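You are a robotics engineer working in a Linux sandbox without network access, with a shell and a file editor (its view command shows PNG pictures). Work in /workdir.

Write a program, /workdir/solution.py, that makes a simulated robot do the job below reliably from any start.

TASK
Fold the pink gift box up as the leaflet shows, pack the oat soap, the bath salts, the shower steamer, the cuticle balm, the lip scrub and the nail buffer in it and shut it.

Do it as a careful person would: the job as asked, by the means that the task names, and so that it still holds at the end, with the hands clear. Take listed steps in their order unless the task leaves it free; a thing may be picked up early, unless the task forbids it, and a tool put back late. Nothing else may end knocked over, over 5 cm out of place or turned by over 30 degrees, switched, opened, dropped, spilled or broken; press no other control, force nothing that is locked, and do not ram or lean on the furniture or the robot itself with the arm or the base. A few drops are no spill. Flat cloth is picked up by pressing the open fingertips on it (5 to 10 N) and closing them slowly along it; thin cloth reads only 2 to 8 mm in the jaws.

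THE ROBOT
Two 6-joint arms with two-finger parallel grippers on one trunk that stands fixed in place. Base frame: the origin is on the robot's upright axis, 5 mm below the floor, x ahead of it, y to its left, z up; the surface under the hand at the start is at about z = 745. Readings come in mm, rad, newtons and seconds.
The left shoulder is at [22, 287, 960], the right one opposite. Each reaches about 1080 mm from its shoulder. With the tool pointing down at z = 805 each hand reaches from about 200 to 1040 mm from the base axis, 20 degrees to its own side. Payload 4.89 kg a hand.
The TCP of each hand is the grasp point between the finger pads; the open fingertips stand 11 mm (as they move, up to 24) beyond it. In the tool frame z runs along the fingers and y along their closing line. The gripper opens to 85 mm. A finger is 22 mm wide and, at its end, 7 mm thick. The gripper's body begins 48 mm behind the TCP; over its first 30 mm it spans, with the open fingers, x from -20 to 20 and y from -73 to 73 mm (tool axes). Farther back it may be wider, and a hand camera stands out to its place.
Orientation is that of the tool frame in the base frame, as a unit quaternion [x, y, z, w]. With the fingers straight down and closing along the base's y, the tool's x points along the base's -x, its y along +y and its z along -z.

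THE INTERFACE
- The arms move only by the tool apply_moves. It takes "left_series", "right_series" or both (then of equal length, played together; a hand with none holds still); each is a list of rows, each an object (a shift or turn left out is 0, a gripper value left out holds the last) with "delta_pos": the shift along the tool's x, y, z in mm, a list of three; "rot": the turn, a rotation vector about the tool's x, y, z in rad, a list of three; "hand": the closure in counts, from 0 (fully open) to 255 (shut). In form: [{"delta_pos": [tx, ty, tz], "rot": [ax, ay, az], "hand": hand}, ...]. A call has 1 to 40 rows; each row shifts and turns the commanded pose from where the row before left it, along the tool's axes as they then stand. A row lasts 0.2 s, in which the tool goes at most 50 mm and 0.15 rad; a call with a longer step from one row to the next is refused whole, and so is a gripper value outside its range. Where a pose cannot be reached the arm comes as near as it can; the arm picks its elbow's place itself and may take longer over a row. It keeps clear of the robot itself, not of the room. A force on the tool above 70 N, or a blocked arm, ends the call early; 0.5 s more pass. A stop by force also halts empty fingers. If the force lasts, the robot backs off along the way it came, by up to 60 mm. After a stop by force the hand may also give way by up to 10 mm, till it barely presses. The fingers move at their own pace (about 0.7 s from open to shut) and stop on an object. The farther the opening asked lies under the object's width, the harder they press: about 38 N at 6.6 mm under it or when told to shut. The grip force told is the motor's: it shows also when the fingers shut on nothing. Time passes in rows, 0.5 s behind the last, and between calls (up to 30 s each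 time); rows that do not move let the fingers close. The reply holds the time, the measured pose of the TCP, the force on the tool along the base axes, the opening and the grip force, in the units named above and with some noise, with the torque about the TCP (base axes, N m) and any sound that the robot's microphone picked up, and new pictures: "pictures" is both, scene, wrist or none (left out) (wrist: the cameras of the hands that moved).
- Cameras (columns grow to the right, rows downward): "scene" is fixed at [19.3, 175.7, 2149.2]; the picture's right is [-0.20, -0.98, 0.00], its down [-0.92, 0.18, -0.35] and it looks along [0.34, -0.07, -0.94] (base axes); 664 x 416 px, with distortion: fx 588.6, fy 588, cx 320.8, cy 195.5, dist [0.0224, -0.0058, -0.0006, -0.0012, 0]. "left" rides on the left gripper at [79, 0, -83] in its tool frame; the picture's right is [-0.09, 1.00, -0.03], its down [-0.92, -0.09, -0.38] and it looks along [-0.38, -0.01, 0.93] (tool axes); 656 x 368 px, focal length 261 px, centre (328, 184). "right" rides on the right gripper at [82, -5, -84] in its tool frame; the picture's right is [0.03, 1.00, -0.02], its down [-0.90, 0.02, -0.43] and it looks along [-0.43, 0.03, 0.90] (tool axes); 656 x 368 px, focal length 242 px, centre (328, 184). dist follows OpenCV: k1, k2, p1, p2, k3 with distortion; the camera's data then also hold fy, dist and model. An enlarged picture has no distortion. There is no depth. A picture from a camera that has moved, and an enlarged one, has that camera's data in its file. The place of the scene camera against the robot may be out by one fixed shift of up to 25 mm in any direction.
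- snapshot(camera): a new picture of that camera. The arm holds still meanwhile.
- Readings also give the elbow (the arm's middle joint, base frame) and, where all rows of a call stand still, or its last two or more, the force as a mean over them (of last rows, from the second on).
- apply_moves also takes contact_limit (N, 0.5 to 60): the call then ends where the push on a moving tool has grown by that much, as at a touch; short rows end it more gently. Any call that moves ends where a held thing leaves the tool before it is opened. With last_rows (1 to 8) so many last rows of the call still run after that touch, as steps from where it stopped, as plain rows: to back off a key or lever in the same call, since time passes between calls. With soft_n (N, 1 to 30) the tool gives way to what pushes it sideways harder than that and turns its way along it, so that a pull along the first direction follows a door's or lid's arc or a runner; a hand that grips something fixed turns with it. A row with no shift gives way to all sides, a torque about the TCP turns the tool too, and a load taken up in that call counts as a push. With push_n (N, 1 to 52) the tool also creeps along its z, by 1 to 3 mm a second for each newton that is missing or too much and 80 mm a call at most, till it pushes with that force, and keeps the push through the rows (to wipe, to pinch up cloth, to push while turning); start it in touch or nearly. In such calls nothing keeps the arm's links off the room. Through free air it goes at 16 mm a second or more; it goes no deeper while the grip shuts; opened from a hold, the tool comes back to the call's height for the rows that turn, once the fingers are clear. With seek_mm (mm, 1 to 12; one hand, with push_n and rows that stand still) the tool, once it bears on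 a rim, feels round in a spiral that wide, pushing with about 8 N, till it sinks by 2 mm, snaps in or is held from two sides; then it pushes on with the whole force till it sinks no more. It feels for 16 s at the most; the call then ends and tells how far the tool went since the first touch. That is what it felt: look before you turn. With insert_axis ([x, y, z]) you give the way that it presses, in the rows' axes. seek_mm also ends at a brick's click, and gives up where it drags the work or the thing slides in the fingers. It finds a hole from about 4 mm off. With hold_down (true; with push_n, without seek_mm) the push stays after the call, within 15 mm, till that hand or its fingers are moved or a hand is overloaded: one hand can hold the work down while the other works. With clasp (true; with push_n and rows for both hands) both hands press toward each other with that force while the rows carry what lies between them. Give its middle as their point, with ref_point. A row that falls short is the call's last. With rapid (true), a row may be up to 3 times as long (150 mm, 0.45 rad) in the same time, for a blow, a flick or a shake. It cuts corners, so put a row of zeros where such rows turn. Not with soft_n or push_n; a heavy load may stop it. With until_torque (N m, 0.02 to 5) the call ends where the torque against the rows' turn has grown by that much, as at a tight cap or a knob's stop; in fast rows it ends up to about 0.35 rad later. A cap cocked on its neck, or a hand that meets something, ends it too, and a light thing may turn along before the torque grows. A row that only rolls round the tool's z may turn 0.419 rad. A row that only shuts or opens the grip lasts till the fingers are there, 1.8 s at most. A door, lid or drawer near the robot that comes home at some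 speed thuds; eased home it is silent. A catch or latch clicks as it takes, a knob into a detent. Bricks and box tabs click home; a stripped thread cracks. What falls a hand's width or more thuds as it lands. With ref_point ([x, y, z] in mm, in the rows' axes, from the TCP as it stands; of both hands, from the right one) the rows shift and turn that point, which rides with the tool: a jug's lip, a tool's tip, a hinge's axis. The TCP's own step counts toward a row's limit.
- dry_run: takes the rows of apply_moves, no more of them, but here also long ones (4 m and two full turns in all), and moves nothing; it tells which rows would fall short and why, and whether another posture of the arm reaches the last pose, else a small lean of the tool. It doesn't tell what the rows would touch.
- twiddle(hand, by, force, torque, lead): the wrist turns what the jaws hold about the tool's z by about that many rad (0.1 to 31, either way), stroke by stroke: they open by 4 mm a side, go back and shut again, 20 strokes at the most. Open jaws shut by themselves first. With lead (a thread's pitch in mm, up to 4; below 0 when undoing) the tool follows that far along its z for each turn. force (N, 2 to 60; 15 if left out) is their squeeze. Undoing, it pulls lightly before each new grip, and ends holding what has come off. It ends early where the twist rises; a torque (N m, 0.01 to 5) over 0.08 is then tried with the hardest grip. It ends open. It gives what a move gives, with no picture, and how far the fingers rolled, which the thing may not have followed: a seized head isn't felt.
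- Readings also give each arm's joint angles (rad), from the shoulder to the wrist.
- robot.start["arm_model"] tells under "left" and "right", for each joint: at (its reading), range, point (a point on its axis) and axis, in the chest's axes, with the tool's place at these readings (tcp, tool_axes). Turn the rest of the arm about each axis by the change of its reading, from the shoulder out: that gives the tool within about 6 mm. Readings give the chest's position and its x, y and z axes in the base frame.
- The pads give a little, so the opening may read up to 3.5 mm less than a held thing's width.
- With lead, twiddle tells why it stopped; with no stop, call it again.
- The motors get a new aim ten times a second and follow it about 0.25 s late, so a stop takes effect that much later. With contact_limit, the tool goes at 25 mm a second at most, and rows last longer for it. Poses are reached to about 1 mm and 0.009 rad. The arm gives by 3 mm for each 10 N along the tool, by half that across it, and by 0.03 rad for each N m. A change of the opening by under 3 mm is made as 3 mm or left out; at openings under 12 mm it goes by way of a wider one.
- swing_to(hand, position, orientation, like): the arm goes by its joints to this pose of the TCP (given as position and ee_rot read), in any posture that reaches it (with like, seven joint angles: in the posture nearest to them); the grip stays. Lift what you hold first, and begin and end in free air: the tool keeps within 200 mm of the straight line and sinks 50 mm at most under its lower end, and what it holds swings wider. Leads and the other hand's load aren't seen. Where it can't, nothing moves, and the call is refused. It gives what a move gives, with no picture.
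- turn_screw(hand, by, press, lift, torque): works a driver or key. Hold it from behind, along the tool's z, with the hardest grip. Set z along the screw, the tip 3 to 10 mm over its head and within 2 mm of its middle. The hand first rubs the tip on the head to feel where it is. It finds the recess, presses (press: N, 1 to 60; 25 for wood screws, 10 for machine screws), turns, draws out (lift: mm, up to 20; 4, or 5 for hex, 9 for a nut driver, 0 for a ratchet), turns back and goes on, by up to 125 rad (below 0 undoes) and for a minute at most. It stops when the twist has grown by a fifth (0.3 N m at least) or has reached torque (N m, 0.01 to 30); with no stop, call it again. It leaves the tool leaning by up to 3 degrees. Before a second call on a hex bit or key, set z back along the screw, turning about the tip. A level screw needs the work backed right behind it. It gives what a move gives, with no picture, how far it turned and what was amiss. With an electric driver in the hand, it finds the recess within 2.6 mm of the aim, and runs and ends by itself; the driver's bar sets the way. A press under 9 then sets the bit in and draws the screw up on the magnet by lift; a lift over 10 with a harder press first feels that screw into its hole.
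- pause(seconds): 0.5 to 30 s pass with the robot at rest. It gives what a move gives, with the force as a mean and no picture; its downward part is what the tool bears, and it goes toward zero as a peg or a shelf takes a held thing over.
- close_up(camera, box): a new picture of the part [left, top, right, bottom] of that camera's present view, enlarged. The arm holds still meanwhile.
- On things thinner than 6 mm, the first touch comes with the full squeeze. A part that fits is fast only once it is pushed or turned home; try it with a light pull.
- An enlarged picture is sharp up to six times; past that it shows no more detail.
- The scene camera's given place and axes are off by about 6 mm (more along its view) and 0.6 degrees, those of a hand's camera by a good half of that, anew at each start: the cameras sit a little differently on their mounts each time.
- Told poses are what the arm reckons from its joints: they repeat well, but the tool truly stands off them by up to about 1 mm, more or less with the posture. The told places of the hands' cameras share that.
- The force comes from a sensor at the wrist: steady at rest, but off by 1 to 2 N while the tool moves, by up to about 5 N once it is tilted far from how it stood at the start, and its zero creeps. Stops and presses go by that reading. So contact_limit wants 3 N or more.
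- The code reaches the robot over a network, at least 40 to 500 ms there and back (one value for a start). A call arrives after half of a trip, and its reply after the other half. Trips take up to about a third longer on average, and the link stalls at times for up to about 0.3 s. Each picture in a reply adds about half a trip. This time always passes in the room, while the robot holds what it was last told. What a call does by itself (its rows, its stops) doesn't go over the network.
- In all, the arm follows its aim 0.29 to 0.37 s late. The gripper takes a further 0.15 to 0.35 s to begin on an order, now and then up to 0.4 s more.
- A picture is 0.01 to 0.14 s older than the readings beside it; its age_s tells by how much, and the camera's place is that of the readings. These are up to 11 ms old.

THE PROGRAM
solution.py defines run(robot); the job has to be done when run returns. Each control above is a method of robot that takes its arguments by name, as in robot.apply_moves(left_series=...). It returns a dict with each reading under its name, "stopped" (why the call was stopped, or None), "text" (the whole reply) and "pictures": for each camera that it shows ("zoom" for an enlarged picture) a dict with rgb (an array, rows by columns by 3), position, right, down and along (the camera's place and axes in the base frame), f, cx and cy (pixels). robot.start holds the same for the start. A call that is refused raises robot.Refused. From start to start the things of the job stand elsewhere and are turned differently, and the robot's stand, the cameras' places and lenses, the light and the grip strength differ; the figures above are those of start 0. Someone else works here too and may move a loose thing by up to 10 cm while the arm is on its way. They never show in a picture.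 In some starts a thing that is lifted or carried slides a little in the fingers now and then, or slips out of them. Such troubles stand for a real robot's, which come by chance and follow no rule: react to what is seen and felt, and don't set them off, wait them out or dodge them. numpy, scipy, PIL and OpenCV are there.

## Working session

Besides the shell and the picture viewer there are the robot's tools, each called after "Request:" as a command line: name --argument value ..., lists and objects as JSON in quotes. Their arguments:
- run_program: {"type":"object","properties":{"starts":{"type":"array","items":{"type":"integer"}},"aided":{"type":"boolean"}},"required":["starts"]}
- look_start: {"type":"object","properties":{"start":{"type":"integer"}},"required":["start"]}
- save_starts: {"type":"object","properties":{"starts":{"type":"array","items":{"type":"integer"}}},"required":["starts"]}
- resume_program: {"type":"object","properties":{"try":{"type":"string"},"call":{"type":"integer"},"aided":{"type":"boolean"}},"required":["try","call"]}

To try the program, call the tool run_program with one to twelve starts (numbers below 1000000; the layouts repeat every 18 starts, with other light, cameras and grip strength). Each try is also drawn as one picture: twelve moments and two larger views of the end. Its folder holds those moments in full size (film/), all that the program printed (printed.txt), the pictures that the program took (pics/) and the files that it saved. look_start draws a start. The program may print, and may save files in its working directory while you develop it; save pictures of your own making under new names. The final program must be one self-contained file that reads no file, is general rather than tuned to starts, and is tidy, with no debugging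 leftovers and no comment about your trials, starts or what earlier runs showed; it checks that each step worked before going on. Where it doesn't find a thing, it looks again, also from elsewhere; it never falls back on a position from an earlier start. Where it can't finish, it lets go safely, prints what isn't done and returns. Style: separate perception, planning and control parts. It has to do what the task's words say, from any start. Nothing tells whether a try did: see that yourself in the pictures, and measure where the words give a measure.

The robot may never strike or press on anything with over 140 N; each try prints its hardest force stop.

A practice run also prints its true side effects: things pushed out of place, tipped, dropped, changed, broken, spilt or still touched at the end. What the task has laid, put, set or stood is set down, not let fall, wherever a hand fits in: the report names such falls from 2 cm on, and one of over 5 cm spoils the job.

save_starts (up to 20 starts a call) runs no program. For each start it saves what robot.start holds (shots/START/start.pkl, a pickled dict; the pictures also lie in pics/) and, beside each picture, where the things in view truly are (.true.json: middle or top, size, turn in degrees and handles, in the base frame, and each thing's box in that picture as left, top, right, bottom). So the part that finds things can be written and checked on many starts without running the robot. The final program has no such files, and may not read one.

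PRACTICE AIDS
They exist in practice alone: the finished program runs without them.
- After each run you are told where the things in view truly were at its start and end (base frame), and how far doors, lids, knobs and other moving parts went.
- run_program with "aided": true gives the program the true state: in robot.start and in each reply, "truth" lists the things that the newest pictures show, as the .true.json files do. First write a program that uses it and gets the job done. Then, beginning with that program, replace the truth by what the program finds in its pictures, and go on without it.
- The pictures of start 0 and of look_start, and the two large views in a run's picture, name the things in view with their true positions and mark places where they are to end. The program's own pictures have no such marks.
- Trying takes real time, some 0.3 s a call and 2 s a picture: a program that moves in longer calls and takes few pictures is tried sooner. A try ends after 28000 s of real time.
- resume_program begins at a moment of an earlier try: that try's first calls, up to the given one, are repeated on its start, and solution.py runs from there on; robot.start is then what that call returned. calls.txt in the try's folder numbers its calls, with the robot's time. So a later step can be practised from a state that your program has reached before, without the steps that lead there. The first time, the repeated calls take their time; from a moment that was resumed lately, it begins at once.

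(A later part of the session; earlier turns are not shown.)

```bash
cd /workdir && cat src/e_control.py src/z_dev.py
```

```text
# ========================================================================= control

GIVE = vec(0.15, 0.15, 0.3)         # how far the arm gives for each newton, along the tool's axes
MOST_ROWS = 40


class Setback(Failure):
    """A motion did not go as planned; it is worth looking and trying again."""


def nearest_on_line(start, goal, point):
    way = goal.p - start.p
    return Pose(start.p + way * ((point - start.p) @ way) / max(way @ way, 1e-9), goal.R)


class Arms:
    """Both arms, with the poses that they were last told to keep."""

    def __init__(self, robot):
        self.robot, self.reading = robot, robot.start
        self.aim = {hand: self.pose(hand) for hand in HANDS}
        self.clicks = 0

    def pose(self, hand):
        return Pose(vec(*self.reading[f"{hand}_position"]),
                    Rotation.from_quat(self.reading[f"{hand}_ee_rot"]).as_matrix())

    def force(self, hand):
        return vec(*self.reading[f"{hand}_ft_force"])

    def gap(self, hand):
        return self.reading[f"{hand}_finger_gap"]

    def picture(self, hand):
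        return self.robot.snapshot(camera=hand)["pictures"][hand]

    def wait(self, seconds):
        self.reading = self.robot.pause(seconds=seconds)

    def move(self, paths, step=45, swing=8.4, rest=0, limit=None):
        """Follow the paths and rest some rows. With a limit, tell whether such a push ended the move."""
        tracks = {hand: track + track[-1:] * rest for hand, track in waypoints(self.aim, paths, step, swing).items()}
        hitches = 0
        while any(tracks.values()):
            starts = dict(self.aim)
            stopped = self._send({hand: track[:MOST_ROWS] for hand, track in tracks.items()}, limit)
            done = MOST_ROWS
            if stopped:
                self._take_up_again(tracks)
                harmless = "held thing" in stopped or any(f"({hand} hand)" in stopped for hand in {*HANDS} - {*tracks})
                if limit and "as was asked" in stopped:
                    for hand, track in tracks.items():
                        self.aim[hand] = nearest_on_line(starts[hand], track[-1], self.aim[hand].p)
                    return True
                hitches += 1
                if not harmless or hitches > 4:
                    raise Setback(stopped)
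                row = re.search(r"row (\d+)", stopped)
                done = int(row[1]) - 1 if row else min(MOST_ROWS, *map(len, tracks.values())) - 1
            tracks = {hand: track[done:] for hand, track in tracks.items()}
        return False

    def _send(self, tracks, limit):
        arguments = {"contact_limit": limit} if limit else {}
        for hand, track in tracks.items():
            arguments[f"{hand}_series"] = [self._row(hand, pose) for pose in track]
        self.reading = self.robot.apply_moves(**arguments)
        self.clicks += self.reading["text"].count("click")
        return self.reading["stopped"]

    def _row(self, hand, pose):
        aim, row = self.aim[hand], {}
        shift, by = (pose.p - aim.p) @ aim.R, Rotation.from_matrix(aim.R.T @ pose.R).as_rotvec()
        if max(*abs(shift), *abs(by)) > 1e-6:
            row.update(delta_pos=shift.tolist(), rot=by.tolist())
        if pose.gap not in (None, aim.gap):
            row["hand"] = round(255 * (1 - pose.gap / OPEN))
        self.aim[hand] = pose if "hand" in row else pose.opened(aim.gap)
        return row

    def _take_up_again(self, moved):
        """A stop makes both arms keep their measured poses, so a hand that pressed has to press anew."""
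        before, self.aim = self.aim, {hand: self.pose(hand) for hand in HANDS}
        for hand in HANDS:
            if hand not in moved and np.linalg.norm(before[hand].p - self.aim[hand].p) > 2:
                self.move({hand: [before[hand]]}, step=3)


class Hand:
    """One hand at work on the box, with poses and forces in the box's frame."""

    def __init__(self, arms, box, way):
        self.arms, self.box, self.way, self.name = arms, box, way, way.hand
        self.zero = arms.force(self.name)

    def in_base(self, pose):
        return self.box.pose(self.way.pose(pose))

    def move(self, *poses, **how):
        return self.arms.move({self.name: [self.in_base(pose) for pose in poses]}, **how)

    def ease(self, *poses):
        """Go slowly where nothing should be in the way."""
        if self.move(*poses, limit=7):
            raise Setback(f"the {self.name} hand met something")

    def force(self):
        return (self.arms.force(self.name) - self.zero) @ self.box.axes

    def beyond(self, pose):
        """From that pose to where the hand is."""
        return self.box.local(self.arms.pose(self.name).p) - pose.p

    def touch(self, pose, spare):
        """Feel for a surface within `spare` of the pose's height; gives the pose that rests on it."""
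        if not (self.move(pose.raised(spare), limit=7) or self.move(pose.raised(-spare - 4), step=2.5, limit=4)):
            raise Setback(f"the {self.name} hand felt nothing under it")
        return pose.raised(self.beyond(pose)[2])

    def press(self, pose, force):
        self.move(pose.shifted(pose.R @ (GIVE * (vec(0, 0, -force) @ pose.R))), step=3)


def feel_table(hand, motion, push):
    """The height to aim at for the fingertip beside the edge to rest lightly on the table."""
    for z in (-1.5, -2.5, -3.5):
        hand.move(motion.on_edge(push, 0, z), step=2.5)
        if hand.force()[2] > 1.2:
            return z + (hand.force()[2] - 1.5) * GIVE[2]
    return -1.0


def push_edge(hand, motion, push, z):
    """Slide the fingertip against the card's edge till it pushes hard enough to lift it."""
    for _ in range(12):
        hand.move(motion.on_edge(push, 0, z), step=3)
        down = hand.force()[2]
        lacking = motion.force - hand.force() @ motion.outward + 0.6 * max(down, 0)
        if -4 < lacking < 1.2 and down < 4:
            return push, z
        push = min(push + np.clip(lacking / 3, -1, 2.5), 14)
        z += (down - 1.5) * GIVE[2] * (0.8 if down > 1.5 else 0.3)
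    raise Setback("the card's edge was not felt")


def follow_edge(hand, motion, push, z):
    """Carry the edge along its arc at an even push; tells whether it is still on the finger."""
    for start, end in zip(motion.stages, motion.stages[1:]):
        outward = motion.on_edge(0, start, 0).p - motion.on_edge(1, start, 0).p
        more = np.clip((motion.force - hand.force() @ outward) / 4, -1.5, 1.5) if start else 0
        shares = np.linspace(0, 1, 2 + int((end - start) / 6))[1:]
        hand.move(*[motion.on_edge(push + more * s, start + (end - start) * s, z) for s in shares],
                  step=2.4 + start / 20)
        push += more
        carried = np.linalg.norm(hand.force()) > 2.5 and hand.force() @ outward > 1.5
        if not carried:
            break
    else:
        hand.arms.wait(motion.dwell)
    hand.move(motion.on_edge(push - 15, end, z))
    return carried


def lift_edge(hand, motion):
    """Lift a flat panel by its edge; gives how far that edge lay from where it was expected."""
    push = 0.0
    hand.move(motion.on_edge(-9, 0, 12), rest=2)
    hand.zero = hand.arms.force(hand.name)
    for _ in range(8):
        hand.move(motion.on_edge(push - 12, 0, 12), motion.on_edge(push - 9, 0, 4), step=25)
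        push, z = push_edge(hand, motion, push, feel_table(hand, motion, push - 9))
        offset = hand.beyond(motion.on_edge(0, 0, 0))
        if follow_edge(hand, motion, push, z):
            return motion.outward * (offset @ motion.outward) + (0, 0, max(offset[2], -1))
    raise Setback("the card's edge kept slipping off the finger")


def fold_flap(hand, flap, start, dwell):
    if start < 8:
        flap = flap._replace(hinge=flap.hinge + lift_edge(hand, flap))
    hand.move(flap.on_edge(-12, 0, 12), flap.on_edge(-9, 0, 4), step=25)
    hand.move(*flap.folding(), rest=2)
    if dwell:
        hand.arms.wait(dwell)
    hand.move(*flap.leaving())


def turn_ear(hand, fork):
    hand.ease(fork.at(fork.start, 50))
    hand.move(fork.at(fork.start, 5), rest=1)
    hand.move(*fork.turning(fork.start, OVERFOLD))
    hand.arms.wait(14)
    hand.move(*fork.turning(OVERFOLD, 90))
    hand.move(fork.at(90, 20), fork.at(90, 20).raised(55))


def pinch_wall(hand, pinch, place=None):
    """Take a side wall, which sets it upright; tip the tray or slide the box by it, and let go."""
    hand.ease(pinch.at(36))
    hand.move(pinch.at(8), rest=1)
    hand.move(pinch.at(0), rest=3)
    if pinch.tipping:
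        hand.move(*pinch.tipped(), rest=5)
        hand.move(*pinch.tipped()[::-1])
    if place:
        hand.box = place
        hand.move(pinch.at(0), step=15, swing=3)
    hand.move(pinch.at(36), rest=1)
    hand.move(pinch.at(36).raised(65))


def roll_front(hand, roll):
    hand.move(*roll.raising(), step=15)
    for leg in roll.rolling():
        hand.move(*leg, step=6, swing=4.6, rest=1)
        if np.linalg.norm(hand.force()) > 28:
            raise Setback("the front wall jammed")
    hand.move(roll.leaving(15), rest=3)
    hand.move(roll.leaving(80))


def latch_front(hand, roll):
    hand.move(roll.latching().raised(22), rest=3)
    hand.press(hand.touch(roll.latching(), 3), 12)
    hand.move(roll.latching().raised(30))


def shut_lid(hand, shut):
    guide = Hand(hand.arms, hand.box, Way(OTHER[hand.name], shut))
    rim = guide.touch(shut.guide(30), 3).p - shut.guide(30).p
    guide.move(shut.guide(30, 2.8).shifted(rim), step=2)
    hand.move(*shut.raising(), step=25)
    hand.move(*[shut.on_lid(angle) for angle in (10, 20, 30, 40, 50, 58)], step=15)
    for angle, tilt in ((60, 20), (63, 12), (68, 10), (73, 14), (78, 26)):
        hand.arms.move({hand.name: [hand.in_base(shut.on_lid(angle))],
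                        guide.name: [guide.in_base(shut.guide(tilt, 2.8).shifted(rim))]}, swing=4.6)
    guide.move(shut.guide(26).shifted((0, -3, 3)), shut.guide(26).shifted((0, -50, 30)))
    for angle in (83, 88, 90):
        hand.move(shut.on_lid(angle), step=4)
        if np.linalg.norm(hand.force()) > 12:
            break
    hand.arms.wait(8)
    hand.move(shut.on_lid(90).raised(60), step=15)



# ---------------------------------------------------------------- dev only
import pickle, base64, traceback, builtins
from PIL import Image
np.set_printoptions(suppress=True, precision=1, linewidth=200)
STATE = None; UNTIL = 99
class Spy:
    def __init__(s, r): s.r = r; s.start = r.start; s.Refused = r.Refused; s.n = 0; s.T = {}; s.t = 0; s.N = {}
    def __getattr__(s, name):
        def f(**k):
            s.n += 1; o = getattr(s.r, name)(**k); s.t = o.get('time', s.t)
            if o.get('pictures'):
                for t in o.get('truth') or []:
                    key = t['name'].replace('pink gift ', '').replace('box ', ''); s.T[key] = t; s.N[key] = s.n
            if o.get('stopped') and 'as was asked' not in o['stopped']: log('  STOP', o['stopped'][:150])
            for l in o['text'].split('\n'):
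                if l.startswith('heard') or (name == 'apply_moves' and not re.match(r'(time|left|right|chest|stopped|$)', l)): log('  TXT', l[:200])
            return o
        return f
def log(*a):
    with open('log.txt', 'a') as f: builtins.print(f'{SPY.n}@{SPY.t:.0f}', *a, file=f)
def print(*a): log(*a)
NAMES = {k: k.replace('near', 'left').replace('far', 'right') for k in PANELS}
NAMES.update({'near wall': 'left side', 'far wall': 'right side', 'near wing': 'left lid wing', 'far wing': 'right lid wing', 'tuck flap': 'lid flap'})
def tplace():
    T = {k: t for k, t in SPY.T.items() if SPY.N[k] >= SPY.n - 1}
    L = {'left side': (-95.7, 0), 'right side': (95.7, 0), 'front wall': (0, -89.7), 'back wall': (0, 89.7)}
    P = [L[k] for k in L if k in T]; W = [T[k]['pivot'][:2] for k in L if k in T]
    if 'box' in T: P += [(0, 0)]; W += [T['box']['centre'][:2]]
    if len(P) < 2: return None
    P = np.array(P) @ (1, 1j); W = np.array(W) @ (1, 1j)
    q = np.sum((W - W.mean()) * np.conj(P - P.mean())); q /= abs(q); c = W.mean() - q * P.mean()
    return vec(c.real, c.imag, np.degrees(np.angle(q)))
def compare(box):
    t = tplace(); e = vec(*[box[k] for k in PLACE])
    o = f"at{e.round().astype(int).tolist()}" + ('' if t is None else f" err{(e - t).round(1).tolist()}")
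    for k in PANELS:
        tv = SPY.T.get(NAMES[k], {}).get('now') if SPY.N.get(NAMES[k], -9) >= SPY.n - 1 else None
        if (abs(box[k]) > 1.5 or abs(tv or 0) > 1.5) and not (abs(box[k] - 90) < 1.5 and abs((90 if tv is None else tv) - 90) < 2.5):
            o += f" {''.join(w[0] for w in k.split())}{'g' * ('wing' in k)}={box[k]:.0f}" + ('' if tv is None else f'/{tv:.0f}')
    return o.replace(', ', ',')
def hook(name, after=None, before=None, owner=None):
    f = getattr(owner, name) if owner else globals()[name]
    def g(*a, **k):
        if before: before(*a, **k)
        r = f(*a, **k)
        if after: after(r, *a, **k)
        return r
    setattr(owner, name, g) if owner else globals().__setitem__(name, g)
def state(j): return dict(box=dict(j.box), mounts=j.mounts, room=tuple(j.room), things={k: tuple(t) for k, t in j.things.items()}, clicks=j.arms.clicks, n=SPY.n)
def keep(name, o):
    with open(name + '.pkl', 'ab') as f: pickle.dump(o, f)
hook('locate', lambda r, v, b, s: (log(f'look {r.points} {r.share:.2f}', compare(r.box)), keep('looks', dict(n=SPY.n, box=dict(b), sought=s, fit=dict(r.box), mounts=JOB.mounts, T={k: t for k, t in SPY.T.items() if SPY.N[k] == SPY.n}))))
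hook('confirm', lambda r, j, h: log(f'  confirm {LAST[0].points} {LAST[0].share:.2f}', compare(LAST[0].box).split(' ')[1:2]), owner=Bench)
LAST = [None]
hook('fit_outline', lambda r, *a: LAST.__setitem__(0, r))
hook('follow_edge', lambda r, h, m, p, z: log(f'  lift {r} push{p:.1f} z{z:.1f}'))
def trace(r, h, *poses, **k):
    with open('trace.txt', 'a') as f: builtins.print(SPY.n, h.name[0], poses[-1].point().round(1), 'off', h.beyond(poses[-1]), 'F', h.force(), 'O', h.arms.force(OTHER[h.name]) @ h.box.axes, 'g', h.arms.gap(h.name), file=f)
hook('move', trace, owner=Hand)
hook('find_things', lambda r, *a: log('  things', ' '.join(f"{k.split()[1]}:{t.score:.2f}" + (f"{(t.top[:2] - SPY.T[k]['centre'][:2]).round().astype(int).tolist()}" if k in SPY.T else '') for k, t in r.items()).replace(', ', ',')))
hook('touch', lambda r, h, p, s: log(f'  touch {h.name} {r.p[2] - p.p[2]:.1f}'), owner=Hand)
def _plan(j, task, work, check=False):
    p = plan_task(j.room, j.box, task); h = p.hold and p.hold.pose
    keep('states', dict(state(j), step=None))
    log(f"{type(p.way.motion).__name__} {p.way.hand}{' flip' * p.way.flipped} m{p.margin:.0f}" + (f" hold{h.point()[:2].round()} to{bearing(-h.R[:, 2]):.0f}/{np.degrees(np.arccos(-h.R[2, 2])):.0f} cam{bearing(h.R[:, 0]):.0f}" if h else ''))
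hook('perform', before=_plan, owner=Bench)
hook('survey', lambda r, j: log('survey', compare(j.box), f"z{j.box['z']:.1f}", SPY.T.get('box', {}).get('centre'), j.mounts, f"far{j.room.far - j.box['x']:.0f}"), owner=Bench)
_run, _steps = run, Job.steps
def steps(j):
    global JOB; JOB = j; first = 0
    if STATE:
        s = pickle.loads(base64.b64decode(STATE)); first = s['step']; SPY.n = s['n']
        j.box, j.mounts, j.room, j.things, j.arms.clicks = Box(s['box']), s['mounts'], Room(*s['room']), {k: Thing(*t) for k, t in s['things'].items()}, s['clicks']
    def one(i, f):
        log(f'STEP {i}'); keep('states', dict(state(j), step=i)); f()
    return [(n, partial(one, i, f)) for i, (n, f) in enumerate(_steps(j))][first:UNTIL]
Job.steps = steps
def run(robot):
    global SPY; SPY = Spy(robot)
    try: _run(SPY)
    except Exception: log(traceback.format_exc()[-900:])
    builtins.print(open('log.txt').read()[-200:])
```

```bash
cd /workdir && cat src/f_job.py
```

```text
# ============================================================================= job

TRIES = 4


class Bench:
    """The arms at the table, and what is known of the box and of the things round it."""

    def __init__(self, robot):
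        self.arms = Arms(robot)
        self.mounts = {hand: np.zeros(6) for hand in HANDS}
        self.box = Box.flat(550.0, 200.0, 742.0, 0.0)
        self.room = Room.around(self.box)
        self.things = {}
        self.busy = set()

    def travel(self, hand, goal):
        """Take a hand over everything to a pose; the other hand makes way if it is free."""
        level, other = max(self.box.bounds()[1][2], self.room.level + RIM) + 25, OTHER[hand]
        path, clearance = route(self.room, hand, self.arms.aim[hand], goal, level, self.arms.aim[other])
        if clearance < AMPLE and not self.busy:
            self.busy = {hand}
            self.park(other)
            self.busy = set()
            path, clearance = route(self.room, hand, self.arms.aim[hand], goal, level, self.arms.aim[other])
        if clearance <= 0:
            raise Setback(f"the {hand} hand has no free way")
        self.arms.move({hand: path}, rest=1)

    def park(self, hand):
        if np.linalg.norm(self.arms.aim[hand].p - self.room.rest(hand).p) > 20:
            self.travel(hand, self.room.rest(hand))

    def hands_up(self):
        """Let go, and lift the hands off the box, the higher one first."""
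        self.busy = set()
        for hand in sorted(HANDS, key=lambda name: -self.arms.aim[name].p[2]):
            aim = self.arms.aim[hand]
            lacking = self.room.level + RIM + 15 - aim.point()[2]
            if lacking > 10:
                self.arms.move({hand: [aim.raised(lacking)]}, step=20)

    def view(self, hand):
        return View(hand, self.arms.picture(hand), self.mounts[hand], self.box)

    def look(self, hand, target, height, yaw=0):
        self.travel(hand, viewpoint(self.room, hand, target, height, yaw))
        return self.view(hand)

    def find_blank(self):
        level = self.room.level
        self.arms.move({hand: [aim.raised(max(0, level + 370 - aim.p[2])).opened(0)]
                        for hand, aim in self.arms.aim.items()})
        self.arms.move({hand: [self.room.rest(hand)] for hand in HANDS})
        for x, y in ((550, 200), (400, 200), (720, 200), (550, 0), (550, 400)):
            view = self.look("left", vec(x, y, level), 500)
            box = search_box(view, Box.flat(x, y, level, 0), 350, range(-60, 61, 3))
            fit = fit_outline([view], box, {"x": 30, "y": 30, "z": 10, "yaw": 5})
            if fit.good:
                self.box, self.room = fit.box, Room.around(fit.box)
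                return view
        raise Failure("the blank is not in sight")

    def survey(self):
        """Find the blank and the things, feel the table's level and learn how the cameras sit."""
        first = self.find_blank()
        self.perform(Task([Way(hand, Probe()) for hand in HANDS]), self.feel_level)
        for _ in range(TRIES):
            middle = self.box.point((0, 60, 0))
            views = [self.look("left", middle, 360, yaw) for yaw in (-80, 0, 80)]
            views += [self.look("right", self.box.point((-30, -60, 0)), 360, yaw) for yaw in (90, 0, -50)]
            box = search_box(views[1], self.box, 130, range(-30, 31, 2))
            fit = fit_outline(views, box, {"x": 30, "y": 30, "yaw": 5}, self.mounts)
            if fit.good and fit.share > 0.85:
                break
        else:
            raise Failure("the views of the blank do not agree")
        self.box, self.mounts = fit.box, fit.mounts
        self.room = Room.around(self.box)._replace(far=free_depth([first] + views, self.box))
        self.look_for(list(KINDS))

    def feel_level(self, hand, probe):
        self.box["z"] += hand.touch(probe.at(0), 14).point()[2] - CARD
        self.room = Room.around(self.box)

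    def look_for(self, names):
        """Find these things, which lie beside the box, looking from one place after another."""
        known = [thing.top for thing in self.things.values()] or [self.box.origin - (0, 400, 0)]
        middle, found = vec(*np.mean(known, axis=0)[:2], self.room.level), {}
        for shift in ((0, 0), (120, 0), (-120, 0), (0, -200), (0, 200)):
            target = middle + (*shift, 0)
            views = [self.look("right", target + (0, aside, 0), 360) for aside in (50, -50)]
            for name, thing in find_things(views, names, target, self.room.level + BOARD, 240, 0.3).items():
                found[name] = max(thing, found.get(name, thing), key=lambda t: t.score)
            if len(found) == len(names):
                self.things = found
                self.room = self.room._replace(things=np.array([thing.top for thing in found.values()]))
                return
        raise Failure(f"not in sight: {', '.join(sorted({*names} - {*found}))}")

    def inspect(self, y=0, **sought):
        """Look at the box from above its spine, to renew its place and folds; `sought` folds may lie in a range."""
        for aside, height, yaw in ((0, 320, 0), (0, 380, -60), (-60, 440, 40)):
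            target = self.box.point((aside, y, 0))
            self.park("right")
            view = self.look("left", target, height, self.box["yaw"] + yaw)
            fit = locate(view, self.box, sought)
            if fit.good:
                moved, self.box = np.linalg.norm(fit.box.origin - self.box.origin), fit.box
                if moved < 30:
                    return
        raise Failure("the box is not to be made out")

    def confirm(self, hand):
        """Make sure, from where that hand is, that the box has not been moved."""
        rocked = self.box["floor"] > 0
        fit = fit_outline([self.view(hand)], self.box, {"x": 6, "y": 6, "yaw": 1.5, "floor": 5 if rocked else 0.1})
        if fit.share < 0.4:
            raise Setback("the box is not where it was")
        if fit.good and (rocked or np.linalg.norm(fit.box.origin - self.box.origin) > 6):
            self.box = fit.box

    def perform(self, task, work, check=False):
        """Have one hand hold the box down, if the task asks for it, and the other do the work."""
        way, hold, margin = plan_task(self.room, self.box, task)
        if margin < -AMPLE:
            raise Failure("the hands have no room")
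        try:
            holder = OTHER[way.hand]
            if hold:
                self.travel(holder, self.box.pose(hold.pose.raised(RIM + 15 + 3 * self.box["back wall"])))
                self.busy.add(holder)
                if hold.force:
                    self.hold_down(Hand(self.arms, self.box, Way(holder, None)), hold)
            else:
                self.park(holder)
            self.travel(way.hand, self.box.pose(way.poses()[0]))
            self.busy.add(way.hand)
            if check:
                self.confirm(way.hand)
            work(Hand(self.arms, self.box, way), way.motion)
        finally:
            self.hands_up()

    def hold_down(self, hand, hold):
        resting = hand.touch(hold.pose, 3)
        if resting.p[2] > hold.pose.p[2] + 5:
            raise Setback("the holding hand did not come down on flat card")
        hand.press(resting, hold.force)
        if hold.pose.point()[1] > HALF_Y:
            self.box = self.box.but(LID_FLAT)


class Job(Bench):
    """The steps of the job; each one looks at its result and tries again if need be."""

    def attempt(self, task, work):
        """Do a task once, sliding the box first if it is out of reach; tells whether all went as planned."""
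        try:
            if plan_task(self.room, self.box, task).margin < 0:
                self.make_room([task])
            self.perform(task, work, check=True)
            return True
        except Setback as setback:
            print(f"setback: {setback}")
            return False

    def make_room(self, tasks):
        standing = [side for side in SIDES if self.box[f"{side} wall"] > 75]
        place = plan_place(self.room, self.box, tasks) if standing else self.box
        if place == self.box:
            return
        ways = [way._replace(cost=way.cost - comfort(self.room, way.hand, way.poses(), [place]).min())
                for way in pinch_task(standing, (0, -45, 45)).ways]
        try:
            self.perform(Task(ways), partial(pinch_wall, place=place), check=True)
            self.box = place
        except Setback as setback:
            print(f"setback: {setback}")
        self.inspect()

    def fold(self, name, wanted, plan, y=0, along=()):
        """Fold a panel till it rests between the wanted angles; `plan` gives the task and the work for a try."""
        for _ in range(TRIES):
            before = self.box
            done = self.attempt(*plan(self.box[name]))
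            self.box = self.box.but({key: before[key] for key in LID_FLAT})
            if done:
                self.box = self.box.but({name: np.mean(wanted), **dict(along)})
            self.inspect(y, **{name: (-40 if "ear" in name else 0, wanted[1])})
            if wanted[0] <= self.box[name] <= wanted[1]:
                return
        raise Failure(f"the {name} rests at {self.box[name]:.0f} degrees")

    def fold_sides(self):
        first = max(SIDES, key=lambda side: plan_task(self.room, self.box, wall_task(side)).margin)
        second, = {*SIDES} - {first}
        for side in (first, second):
            self.fold(f"{side} wall", (86, 100),
                      lambda start: (wall_task(side), partial(fold_flap, start=start, dwell=18)),
                      along={f"{side} {end} ear": SPLAY for end in ENDS})
            if side == first:
                self.make_room([wall_task(second), front_task(), roll_task()]
                               + [ear_task(*ear) for ear in itertools.product(SIDES, ENDS)])

    def fold_ears(self, end):
        for side in ("far", "near"):
            self.fold(f"{side} {end} ear", (60, 120), lambda start: (ear_task(side, end, start), turn_ear), 70 * ENDS[end])

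    def square_sides(self):
        for side in SIDES:
            self.fold(f"{side} wall", (87, 92.5), lambda start: (pinch_task([side], [-50]), pinch_wall))

    def fold_front(self):
        self.fold("front wall", (29, 55), lambda start: (front_task(start), lift_edge))
        self.square_sides()

        def roll_and_latch(hand, roll):
            roll_front(hand, roll)
            latch_front(hand, roll)

        self.attempt(roll_task(), roll_and_latch)
        self.box = self.box.but({"front wall": 90, "wall top": 90, "inner wall": 90})
        self.inspect()
        if not self.arms.clicks:
            raise Failure("the inner wall did not click home")

    def fold_back(self):
        self.make_room([tip_task(), wing_task("near"), wing_task("far"), tuck_task(), pack_task(), shut_task()])
        self.fold("back wall", (10, 34), lambda start: (tip_task(), pinch_wall), 200)

    def fold_lid_flaps(self):
        for side in ("far", "near"):
            self.fold(f"{side} wing", (87, 101),
                      lambda start: (wing_task(side), partial(fold_flap, start=start, dwell=12)), 220)
        self.fold("tuck flap", (60, 82), lambda start: (tuck_task(), partial(fold_flap, start=start, dwell=2 * (start > 8))), 220)

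    def sight(self, name, pick):
        """Look at a thing from just above it; gives it as seen there, or None."""
        self.travel("right", pick.shifted(-75 * pick.R[:, 2]))
        found = find_things([self.view("right")], [name], self.things[name].top, self.room.level + BOARD, 25)
        return found.get(name)

    def transfer(self, name, slot):
        others = [thing for thing in self.things.values() if thing.name != name]
        return plan_transfer(self.room, self.box, self.things[name], others, slot)

    def pack_thing(self, name, slot):
        thing = self.sight(name, self.transfer(name, slot).pick)
        if thing is None:
            raise Setback(f"the {name} is not where it was")
        self.things[name] = thing
        pick, put, _ = self.transfer(name, slot)
        hand = Hand(self.arms, Box.flat(0, 0, 0, 0), Way("right", None))
        hand.move(pick.raised(60), pick.raised(35))
        resting = hand.touch(pick.raised(FINGER * abs(pick.R[2, 0]) - GRIP_HEIGHT), 6)
        under = resting.p[2] - pick.p[2] - FINGER * abs(pick.R[2, 0]) + GRIP_HEIGHT
        if under > 6:
            raise Setback(f"a finger came down on something beside the {name}")
        pick = pick.raised(under)
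        hand.move(pick, step=5)
        hand.move(pick.opened(0), rest=2)
        width = self.arms.gap("right")
        hand.move(pick.raised(70).opened(0), step=20)
        if abs(self.arms.gap("right") / thing.kind.width - 1) > 0.3:
            raise Setback(f"the {name} is not in the hand")
        entry = put.shifted(self.box.axes @ (-6, 0, 0)).opened(0)
        self.travel("right", entry.raised(70))
        if self.arms.gap("right") < width - 6:
            raise Setback(f"the {name} slipped out")
        hand.move(entry.raised(35), step=15)
        down = hand.touch(entry, 5).p[2] - entry.p[2]
        if down > 12:
            raise Setback(f"the {name} came down on something")
        hand.move(entry.raised(down + 1.5), put.raised(down + 1).opened(0), step=4)
        hand.move(put.raised(down + 1).opened(width + 10), rest=2)
        hand.move(put.raised(70).opened(None), step=20)

    def pack(self):
        self.look_for(list(KINDS))
        ends = dict.fromkeys(ROWS, ROW_END)
        for _ in range(len(KINDS) + 2 * TRIES):
            slots = {name: vec(ends[y] - 0.52 * KINDS[name].length, y, CARD)
                     for y, names in ROWS.items() for name in names if name in self.things}
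            name = max(slots, key=lambda n: self.transfer(n, slots[n]).score)
            try:
                self.pack_thing(name, slots[name])
                del self.things[name]
                ends[slots[name][1]] -= 1.04 * KINDS[name].length + 5
            except Setback as setback:
                print(f"setback: {setback}")
                self.hands_up()
                self.look_for(list(self.things))
            if not self.things:
                return
        raise Failure(f"not packed: {', '.join(self.things)}")

    def shut(self):
        self.inspect(60)
        self.attempt(shut_task(), shut_lid)
        self.box = self.box.but({"back wall": 90, "lid": 90, "tuck flap": 90})
        self.inspect()

    def steps(self):
        return [("find the blank and the things", self.survey),
                ("fold the side walls up", self.fold_sides),
                ("turn the front ears in", partial(self.fold_ears, "front")),
                ("fold the front wall over the ears", self.fold_front),
                ("turn the back ears in", partial(self.fold_ears, "back")),
                ("fold the back wall", self.fold_back),
                ("fold the lid's wings and tuck flap", self.fold_lid_flaps),
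                ("pack the things", self.pack),
                ("shut the lid", self.shut)]

    def withdraw(self):
        self.hands_up()
        for hand in HANDS:
            self.park(hand)


def run(robot):
    job = Job(robot)
    steps = job.steps()
    try:
        while steps:
            steps[0][1]()
            print(f"done: {steps.pop(0)[0]}")
    except (Failure, robot.Refused) as reason:
        print(f"not done, because {reason}: {'; '.join(name for name, _ in steps)}")
    try:
        job.withdraw()
    except (Failure, robot.Refused) as reason:
        print(f"the hands stay where they are, because {reason}")
```

```bash
cd /workdir && cat src/b_perception.py; cat dev/mk.py; ls runs | tail -5
```

```text
# ====================================================================== perception

class View:
    """A picture from a hand's camera, with that camera's place."""

    def __init__(self, hand, picture, mount, box):
        self.hand = hand
        self.f, self.middle = picture["f"], vec(picture["cx"] - 0.5, picture["cy"] - 0.5)
        self.told = vec(*picture["position"]), np.column_stack([picture[k] for k in ("right", "down", "along")])
        self.correct(mount)
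        self.rgb = cv2.GaussianBlur(np.asarray(picture["rgb"], np.float32), (0, 0), 0.8)
        red, green, blue = np.moveaxis(np.log(self.rgb + 6), -1, 0)
        pinkness = red + 0.5 * blue - 1.5 * green
        beside = self.silhouette(box.faces()) == 0
        beside |= beside.mean() < 0.02
        white = np.percentile(self.rgb[beside, 1], 90)
        lit = beside & (self.rgb[..., 1] > 0.6 * white)
        table = np.percentile(pinkness[lit], 30, method="nearest")
        self.table = np.median(self.rgb[lit & (abs(pinkness - table) < 0.05)], axis=0)
        self.dark = self.rgb.max(axis=-1) < 0.33 * np.percentile(self.rgb[..., 1], 90)
        card = np.percentile(pinkness[~self.dark], 95)
        self.pink = (pinkness > table + np.clip((card - table) / 2, 0.07, 0.16)) & ~self.dark
        self.excess = self.rgb @ (vec(1, -1.5, 0.5) / self.table).astype(np.float32)
        self.evidence = np.where(self.dark, 0, np.where(self.pink, 1, -1)).astype(np.float32)

    def correct(self, mount):
        """Allow for the camera's turn and shift on its mount."""
        position, axes = self.told
        self.position, self.axes = position + axes @ mount[3:], axes @ turn(mount[:3])

    def project(self, points):
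        q = (points - self.position) @ self.axes
        return self.middle + self.f * q[..., :2] / np.maximum(q[..., 2:], 10)

    def shadow(self, points, z):
        """Where the lines of sight through the points meet the level z."""
        rays = points - self.position
        return self.position + rays * (z - self.position[2]) / np.minimum(rays[..., 2:], -1e-3)

    def on_level(self, pixels, z):
        rays = np.column_stack([(pixels - self.middle) / self.f, np.ones(len(pixels))])
        return self.shadow(self.position + rays @ self.axes.T, z)

    def silhouette(self, faces):
        return fill(self.rgb.shape[:2], [self.project(face) for face in faces])


def fill(shape, polygons):
    mask = np.zeros(shape, np.uint8)
    for polygon in polygons:
        cv2.fillPoly(mask, [np.round(polygon * 16).astype(np.int32)], 1, shift=4)
    return mask


def sample(image, pixels, outside=0.0):
    """The image's values at these (column, row) places."""
    at = np.asarray(pixels, np.float32)
    grid = at if at.ndim == 3 else at[:, None]
    values = cv2.remap(np.asarray(image, np.float32), grid, None, cv2.INTER_LINEAR, borderValue=(outside,) * 3)
    return values if at.ndim == 3 else values[:, 0]


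def level_grid(middle, z, radius, step):
    """Points on a level, with x along the columns and y along the rows."""
    x, y = np.meshgrid(*[np.arange(-radius, radius + step / 2, step)] * 2)
    return np.stack([x + middle[0], y + middle[1], np.full_like(x, z)], axis=-1)


def search_box(view, box, radius, turns):
    """The place within that radius and those turns where the box covers the pink best."""
    step, size = 5.0, 460
    evidence = sample(view.evidence, view.project(level_grid(box.origin, box["z"], radius + size, step)))
    best, found = -np.inf, box
    for by in turns:
        turned = box.but({"yaw": box["yaw"] + by})
        shadows = [(view.shadow(face, box["z"]) - box.origin + size)[:, :2] / step for face in turned.faces()]
        inside = fill((int(2 * size / step) + 1,) * 2, shadows).astype(np.float32)
        template = 2 * inside - cv2.dilate(inside, np.ones((11, 11)))
        _, score, _, at = cv2.minMaxLoc(cv2.matchTemplate(evidence, template, cv2.TM_CCORR))
        if score > best:
            best, found = score, turned.but(zip("xy", box.origin[:2] + vec(*at) * step - radius))
    return found


def search_fold(view, box, name, low, high):
    """The fold of one panel, between those angles, with which the box covers the pink best."""
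    def score(angle):
        mask = view.silhouette(box.but({name: angle}).faces())
        return view.evidence[mask > 0].sum() - 0.3 * abs(angle - box[name])

    return box.but({name: max(np.arange(low, high + 1, 2.0), key=score)})


class Match(NamedTuple):
    """Points of the box's outline and the pink edge that a view shows at each."""
    view: View
    index: np.ndarray
    pixels: np.ndarray
    normals: np.ndarray
    expected: int

    def errors(self, points):
        return np.sum((self.view.project(points[self.index]) - self.pixels) * self.normals, axis=1)


def match_outline(view, box, reach):
    """Look for the pink's edge within `reach` pixels of each point on the box's silhouette."""
    points, directions = box.edges()
    pixels = view.project(points)
    normals = (view.project(points + directions) - pixels) @ [[0, 1], [-1, 0]]
    normals /= np.maximum(np.linalg.norm(normals, axis=1, keepdims=True), 1e-6)
    mask = view.silhouette(box.faces())
    normals[sample(mask, pixels + 3 * normals) > 0.5] *= -1
    outer = pixels[:, None] + normals[:, None] * vec(2, 4, 6)[:, None]
    index = np.flatnonzero((sample(mask | view.dark, outer, 1).max(axis=1) < 0.3)
                           & (sample(mask & ~view.dark, pixels - 3 * normals) > 0.7))
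    if len(index) == 0:
        return Match(view, index, pixels[index], normals[index], 0)
    pixels, normals = pixels[index], normals[index]
    offsets = np.arange(-reach, reach + 0.1, 0.5)

    def across(image, shift):
        return sample(image, pixels[:, None] + normals[:, None] * (offsets + shift)[:, None])

    drop = across(view.excess, -1) - across(view.excess, 1)
    edge = (across(view.evidence, -2.5) > 0.5) & (across(view.evidence, 3) < -0.5) & (drop > 0.015)
    peak = np.argmax(np.where(edge, drop * (1 - 0.5 * abs(offsets) / reach), 0), axis=1)
    weights = np.maximum(drop, 1e-6) ** 2 * (abs(offsets - offsets[peak, None]) <= 1.5)
    found = pixels + normals * (weights @ offsets / weights.sum(axis=1))[:, None]
    good = edge.any(axis=1)
    return Match(view, index[good], found[good], normals[good], len(index))


class Fit(NamedTuple):
    box: Box
    mounts: dict
    points: int
    share: float

    @property
    def good(self):
        return self.points >= 40 and self.share >= 0.6


MOUNT_SPREAD = vec(0.4, 0.4, 0.4, 4, 4, 4)


def fit_outline(views, box, spreads, mounts=None):
    """Fit the figures named in `spreads` to the views, and the cameras' mounts if given."""
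    names, hands = list(spreads), list(mounts or ())
    prior = np.concatenate([[box[name] for name in names], np.zeros(6 * len(hands))])
    spread = np.concatenate([list(spreads.values())] + [MOUNT_SPREAD] * len(hands))
    values = np.concatenate([prior[:len(names)]] + [mounts[hand] for hand in hands])

    def unpack(v):
        fitted = dict(zip(hands, v[len(names):].reshape(-1, 6)))
        for view in views:
            if view.hand in fitted:
                view.correct(fitted[view.hand])
        return box.but(zip(names, v)), fitted

    def errors(v, matches):
        points = unpack(v)[0].edges()[0]
        return np.concatenate([match.errors(points) for match in matches])

    def residuals(v, matches):
        e = errors(v, matches)
        return np.concatenate([np.sign(e) * np.sqrt(np.log1p(e ** 2)), (v - prior) / spread])

    for reach in (14, 8, 4):
        matches = [match_outline(view, unpack(values)[0], reach) for view in views]
        values = least_squares(residuals, values, args=(matches,), x_scale=spread, max_nfev=15).x
    near = int(np.sum(abs(errors(values, matches)) < 2))
    return Fit(*unpack(values), near, near / max(1, sum(match.expected for match in matches)))


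def locate(view, box, sought):
    """Fit the box's place and folds to a view from above; `sought` gives ranges for uncertain folds."""
    def fit_from(guess):
        spreads = {name: 6 if "ear" in name else 1.5 for name in PANELS if abs(guess[name]) > 5}
        spreads.update(dict.fromkeys(sought, 12), x=10, y=10, yaw=3)
        guess = fit_outline([view], guess, spreads).box
        for name, (low, high) in sought.items():
            guess = search_fold(view, guess.but({name: box[name]}), name, low, high)
        return fit_outline([view], guess, spreads)

    fit = fit_from(box)
    if fit.share < 0.85:
        fit = max(fit, fit_from(search_box(view, box, 130, range(-40, 41, 2))), key=lambda f: f.share)
    return fit


def free_depth(views, box):
    """The x up to which the table is free behind the blank: the leaflet's pink drawings stand there."""
    own = max(face[:, 0].max() for face in box.faces())
    nearest = own + 170
    for view in views:
        rows, columns = np.nonzero(cv2.erode(view.pink.astype(np.uint8), np.ones((3, 3))))
        x, y, _ = view.on_level(np.column_stack([columns, rows]), box["z"] + 15).T
        x = np.sort(x[(x > own + 10) & (abs(y - box["y"]) < 300)])
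        if len(x) > 20:
            nearest = min(nearest, x[20])
    return max(own, nearest - 45)


class TopView:
    """A view redrawn as from straight above, at the level of the things' tops."""
    STEP = 1.5

    def __init__(self, view, middle, z, radius):
        grid = level_grid(middle, z, radius, self.STEP)
        self.corner = grid[0, 0]
        pixels = view.project(grid)
        self.seen = cv2.erode(sample(np.ones_like(view.evidence), pixels), np.ones((7, 7))) > 0.99
        self.shade = np.log(sample(view.rgb / view.table, pixels) + 0.04)
        dx, dy = (cv2.Sobel(self.shade, -1, i, 1 - i) for i in (1, 0))
        self.tensor = np.dstack([(a * b).sum(axis=-1) * self.seen for a, b in ((dx, dx), (dx, dy), (dy, dy))])

    def cells(self, points):
        return (points - self.corner)[..., :2] / self.STEP

    @staticmethod
    def edge(tensor, normals):
        """From 0 to 1: how plainly the picture changes across, and not along, an outline."""
        x, y = normals[..., 0], normals[..., 1]
        across = tensor[..., 0] * x * x + 2 * tensor[..., 1] * x * y + tensor[..., 2] * y * y
        strength = np.sqrt(np.maximum(4 * across - 3 * (tensor[..., 0] + tensor[..., 2]), 0))
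        return strength / (strength + 0.8)

    def likeness(self, kind):
        """From 0 to 1: how well each cell's colour suits the kind; a glare suits any kind halfway."""
        chroma = self.shade[..., [0, 2]] - self.shade[..., [1]]
        full = np.linalg.norm(kind.colour)
        along, aside = np.moveaxis(chroma @ rz(bearing(vec(*kind.colour)))[:2, :2], -1, 0)
        hue = np.exp(-(aside / (0.05 + 0.3 * abs(along))) ** 2)
        depth = np.clip(along / (0.5 * full), 0, 1) * np.clip((1.6 * full + 0.2 - along) / 0.12, 0, 1)
        light = np.clip((self.shade.max(axis=-1) + 0.5) / 0.4, 0, 1)
        glare = np.clip((self.shade.min(axis=-1) - 0.2) / 0.2, 0, 1)
        return (np.maximum(hue * depth * light, 0.5 * glare) * self.seen).astype(np.float32)


def spot_thing(tops, name):
    """For each cell, how well a thing of that name fits there at its best turn, and that turn."""
    kind, step = KINDS[name], TopView.STEP
    yaws = vec(0) if kind.round else np.arange(0, 90 if kind.width == kind.length else 180, 10.0)
    scores, counts = 0, 0
    for top in tops:
        likeness, edges, layers = top.likeness(kind), {}, []
        for yaw in yaws:
            points, normals = Thing(name, np.zeros(3), yaw, 1, 0).rim()
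            runs = np.zeros((4,) + likeness.shape, np.float32)
            for i, (cell, normal) in enumerate(zip(np.round(points / step).astype(int), normals)):
                key = round(bearing(normal)) % 180
                if key not in edges:
                    edges[key] = cv2.dilate(top.edge(top.tensor, normal).astype(np.float32), np.ones((3, 3)))
                runs[i // 8] += np.roll(edges[key], (-cell[1], -cell[0]), (0, 1)) / 8
            face = fill((49, 49), [points[:, :2] / step + 24]).astype(np.float32)
            colour = cv2.filter2D(likeness, -1, face / face.sum())
            layers.append(runs.prod(axis=0) ** 0.25 * colour)
        scores, counts = scores + np.array(layers), counts + cv2.erode(top.seen.astype(np.uint8), np.ones((31, 31)))
    scores = scores / np.maximum(counts, 1)
    return scores.max(axis=0), yaws[scores.argmax(axis=0)]


def refine_thing(tops, thing):
    """Climb to the place, turn and size at which the top's rim lies on the sharpest edges."""
    def sharpness(t):
        points, normals = t.rim()
        return sum(top.edge(sample(top.tensor, top.cells(points)), normals).sum() for top in tops)

    for size in (2, 2, 1, 1, 1, 0.5, 0.5):
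        changes = size * np.vstack([np.zeros(4), np.eye(4), -np.eye(4)])
        thing = max((thing._replace(top=thing.top + (dx, dy, 0), yaw=thing.yaw + 2 * by,
                                    scale=np.clip(thing.scale + 0.03 * grow, 0.88, 1.12))
                     for dx, dy, by, grow in changes), key=sharpness)
    return thing


def find_things(views, names, middle, level, radius, least=0.2):
    """The things of these names that lie on that level, within `radius` of `middle`."""
    z = level + np.mean([KINDS[name].height for name in names])
    tops = [TopView(view, middle, z, radius + 40) for view in views]
    grid = level_grid(middle, z, radius + 40, TopView.STEP)
    free = np.linalg.norm(grid[..., :2] - middle[:2], axis=-1) <= radius
    maps, found = {name: spot_thing(tops, name) for name in names}, {}
    while maps:
        name = max(maps, key=lambda n: (maps[n][0] * free).max())
        scores, yaws = maps.pop(name)
        cell = np.unravel_index((scores * free).argmax(), free.shape)
        if scores[cell] * free[cell] < least:
            break
        found[name] = refine_thing(tops, Thing(name, grid[cell], yaws[cell], 1.0, scores[cell]))
        free &= np.linalg.norm(grid - grid[cell], axis=-1) > 28
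    return found


"""mk.py [final] | [until=N] [from=RUN:STEP[:CALL]]"""
import sys,glob,pickle,base64
A=dict((a.split('=')+[1])[:2] for a in sys.argv[1:])
s='\n'.join(open(f).read().rstrip('\n')+'\n\n' for f in sorted(glob.glob('/workdir/src/[a-y]_*.py'))).rstrip('\n')+'\n'
def loadall(p):
    o=[]
    with open(p,'rb') as f:
        try:
            while 1: o.append(pickle.load(f))
        except EOFError: return o
if 'final' not in A:
    z=open('/workdir/src/z_dev.py').read(); st=None
    if 'from' in A:
        r,k,*c=A['from'].split(':'); S=loadall(f'/workdir/runs/{r}/states.pkl')
        S=[x for x in S if (x['n']==int(c[0]) if c else x['step']==int(k))][0]; S['step']=int(k); print('call',S['n'])
        st=base64.b64encode(pickle.dumps(S)).decode()
    s+=z.replace('STATE = None; UNTIL = 99',f"STATE = {st!r}; UNTIL = {A.get('until',99)}")
    if 'extra' in A: s+=open(A['extra']).read()
open('/workdir/solution.py','w').write(s); compile(s,'s','exec')
051_start9
052_start9
053_start9
054_start6
054_start9
```

```bash
cd /workdir && python3 dev/mk.py
```

```text
(no output)
```

Request:
run_program --starts '[9,6]' --aided true

```text
start 9: the program ran to its end; ended at 1066 s after 481 calls; force stops 0; side effects: none; picture: runs/055_start9/film.png
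truly, at the start (base frame, mm): pink gift box middle [640.0, 192.0, 736.0], turned 6.0 degrees; oat soap middle [556.0, -88.0, 752.0], turned 32.0 degrees; pink gift box inside top [639.0, 193.0, 737.0], turned 6.0 degrees; bath salts middle [559.0, -170.0, 754.0], turned 64.0 degrees; shower steamer middle [621.0, -116.0, 753.0], turned -39.0 degrees; cuticle balm middle [635.0, -201.0, 751.0], turned 93.0 degrees; lip scrub middle [730.0, -97.0, 753.0], turned -72.0 degrees; nail buffer middle [740.0, -189.0, 752.0], turned 29.0 degrees; gift board middle [639.0, -139.0, 738.0], turned -98.0 degrees; pink gift box left side middle [518.0, 179.0, 736.0], turned to 0.0 degrees (shut 90.0, open 0.0); pink gift box left back ear middle [507.0, 294.0, 736.0], turned to 0.0 degrees (shut 90.0, open 0.0); pink gift box back wall middle [628.0, 307.0, 736.0], turned to -0.0 degrees (shut 90.0, open 0.0); pink gift box left front ear middle [530.0, 64.0, 736.0], turned to -0.0 degrees (shut 90.0, open 0.0); pink gift box front wall middle [651.0, 77.0, 736.0], turned to -0.0 degrees (shut 90.0, open 0.0); pink gift box left lid wing middle [503.0, 411.0, 736.0], turned to 0.0 degrees (shut 90.0, open 0.0); pink gift box wall top middle [654.0, 48.0, 736.0], turned to -0.0 degrees (shut 90.0, open 0.0)
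truly, at the end (base frame, mm): gift board middle [639.0, -139.0, 738.0], turned -98.0 degrees
truly, parts that move: pink gift box left side turns from 90 (shut) to 0 (open) degrees: 0 at the start, 0 to 154.6 on the way, 90.5 at the end; pink gift box left back ear turns from 90 (shut) to 0 (open) degrees: 0 at the start, -48.8 to 155 on the way, 90.8 at the end; pink gift box back wall turns from 90 (shut) to 0 (open) degrees: -0 at the start, -0 to 87.8 on the way, 20.6 at the end; pink gift box left front ear turns from 90 (shut) to 0 (open) degrees: -0 at the start, -48.9 to 155.6 on the way, 89.6 at the end; pink gift box front wall turns from 90 (shut) to 0 (open) degrees: -0 at the start, -0 to 90.6 on the way, 89.5 at the end; pink gift box left lid wing turns from 90 (shut) to 0 (open) degrees: 0 at the start, 0 to 155.3 on the way, 92.8 at the end; pink gift box wall top turns from 90 (shut) to 0 (open) degrees: -0 at the start, -0.2 to 102.6 on the way, 88.8 at the end; pink gift box right side turns from 90 (shut) to 0 (open) degrees: 0 at the start, 0 to 154.3 on the way, 90.3 at the end
89 ['err[1.9,-1.9,0.1]']
464@1024   touch right 0.2
480@1062 look 226 1.00 at[610,196,6] err[-0.5,1.9,0.1] fw=87 bw=88 nwg=93 nfe=105 nbe=94 fwg=93/93 ffe=108/90 fbe=96/90
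480@1062 done: shut the lid

start 6: the program ran to its end; ended at 1254 s after 571 calls; force stops 3, the hardest at 170 N; side effects: none; picture: runs/055_start6/film.png
truly, at the start (base frame, mm): pink gift box middle [471.0, 97.0, 738.0], turned 1.0 degrees; oat soap middle [409.0, -171.0, 753.0], turned 84.0 degrees; pink gift box inside top [471.0, 98.0, 739.0], turned 1.0 degrees; bath salts middle [410.0, -234.0, 755.0], turned -143.0 degrees; shower steamer middle [474.0, -192.0, 755.0], turned -153.0 degrees; cuticle balm middle [477.0, -263.0, 752.0], turned 123.0 degrees; lip scrub middle [562.0, -190.0, 755.0], turned -54.0 degrees; nail buffer middle [561.0, -247.0, 754.0], turned 106.0 degrees; coral towel middle [645.0, -448.0, 758.0], its own corners [[607.0, -334.0, 743.0], [566.0, -441.0, 743.0], [543.0, -560.0, 744.0], [638.0, -354.0, 779.0]], 29% lying open; pink gift box right side middle [593.0, 99.0, 738.0], turned to 0.0 degrees (shut 90.0, open 0.0); pink gift box right front ear middle [594.0, -18.0, 738.0], turned to -0.0 degrees (shut 90.0, open 0.0); pink gift box front wall middle [472.0, -19.0, 738.0], turned to -0.0 degrees (shut 90.0, open 0.0); pink gift box wall top middle [473.0, -47.0, 738.0], turned to -0.0 degrees (shut 90.0, open 0.0); pink gift box right back ear middle [591.0, 214.0, 738.0], turned to 0.0 degrees (shut 90.0, open 0.0); gift box leaflet middle [800.0, -25.0, 870.0], turned -98.0 degrees; pink gift box inner wall middle [473.0, -75.0, 738.0], turned to -0.0 degrees (shut 90.0, open 0.0)
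truly, at the end (base frame, mm): gift board middle [490.0, -209.0, 740.0], turned -93.0 degrees; pink gift box wall top middle [469.0, -71.0, 790.0], turned to 88.4 degrees (shut 90.0, open 0.0); pink gift box front wall middle [469.0, -73.0, 764.0], turned to 89.5 degrees (shut 90.0, open 0.0); pink gift box lid flap middle [468.0, -65.0, 768.0], turned to 87.6 degrees (shut 90.0, open 0.0); pink gift box inner wall middle [468.0, -68.0, 764.0], turned to 90.8 degrees (shut 90.0, open 0.0); coral towel middle [645.0, -448.0, 758.0], its own corners [[607.0, -334.0, 743.0], [566.0, -441.0, 743.0], [543.0, -560.0, 744.0], [638.0, -354.0, 779.0]], 29% lying open; pink gift box lid middle [461.0, 22.0, 790.0], turned to 92.3 degrees (shut 90.0, open 0.0)
truly, parts that move: pink gift box right side turns from 90 (shut) to 0 (open) degrees: 0 at the start, 0 to 153.6 on the way, 90.2 at the end; pink gift box right front ear turns from 90 (shut) to 0 (open) degrees: -0 at the start, -44.9 to 153.6 on the way, 89.6 at the end; pink gift box front wall turns from 90 (shut) to 0 (open) degrees: -0 at the start, -0 to 90.5 on the way, 89.5 at the end; pink gift box wall top turns from 90 (shut) to 0 (open) degrees: -0 at the start, -0 to 102.4 on the way, 88.4 at the end; pink gift box right back ear turns from 90 (shut) to 0 (open) degrees: 0 at the start, -44.8 to 155.1 on the way, 91 at the end; pink gift box inner wall turns from 90 (shut) to 0 (open) degrees: -0 at the start, -0 to 105.3 on the way, 90.8 at the end; pink gift box lid flap turns from 90 (shut) to 0 (open) degrees: 0 at the start, 0 to 136.5 on the way, 87.6 at the end; pink gift box right lid wing turns from 90 (shut) to 0 (open) degrees: 0 at the start, 0 to 156.9 on the way, 93.9 at the end
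570@1250 look 230 1.00 at[460,19,4] err[-1.3,2.9,-0.4] fw=86 nw=93 nwg=95 nfe=104 nbe=93 fwg=93/94 ffe=95/90 fbe=92/91
570@1250 done: shut the lid
571@1254   TXT stops so far: 3, the hardest at 170 N
```

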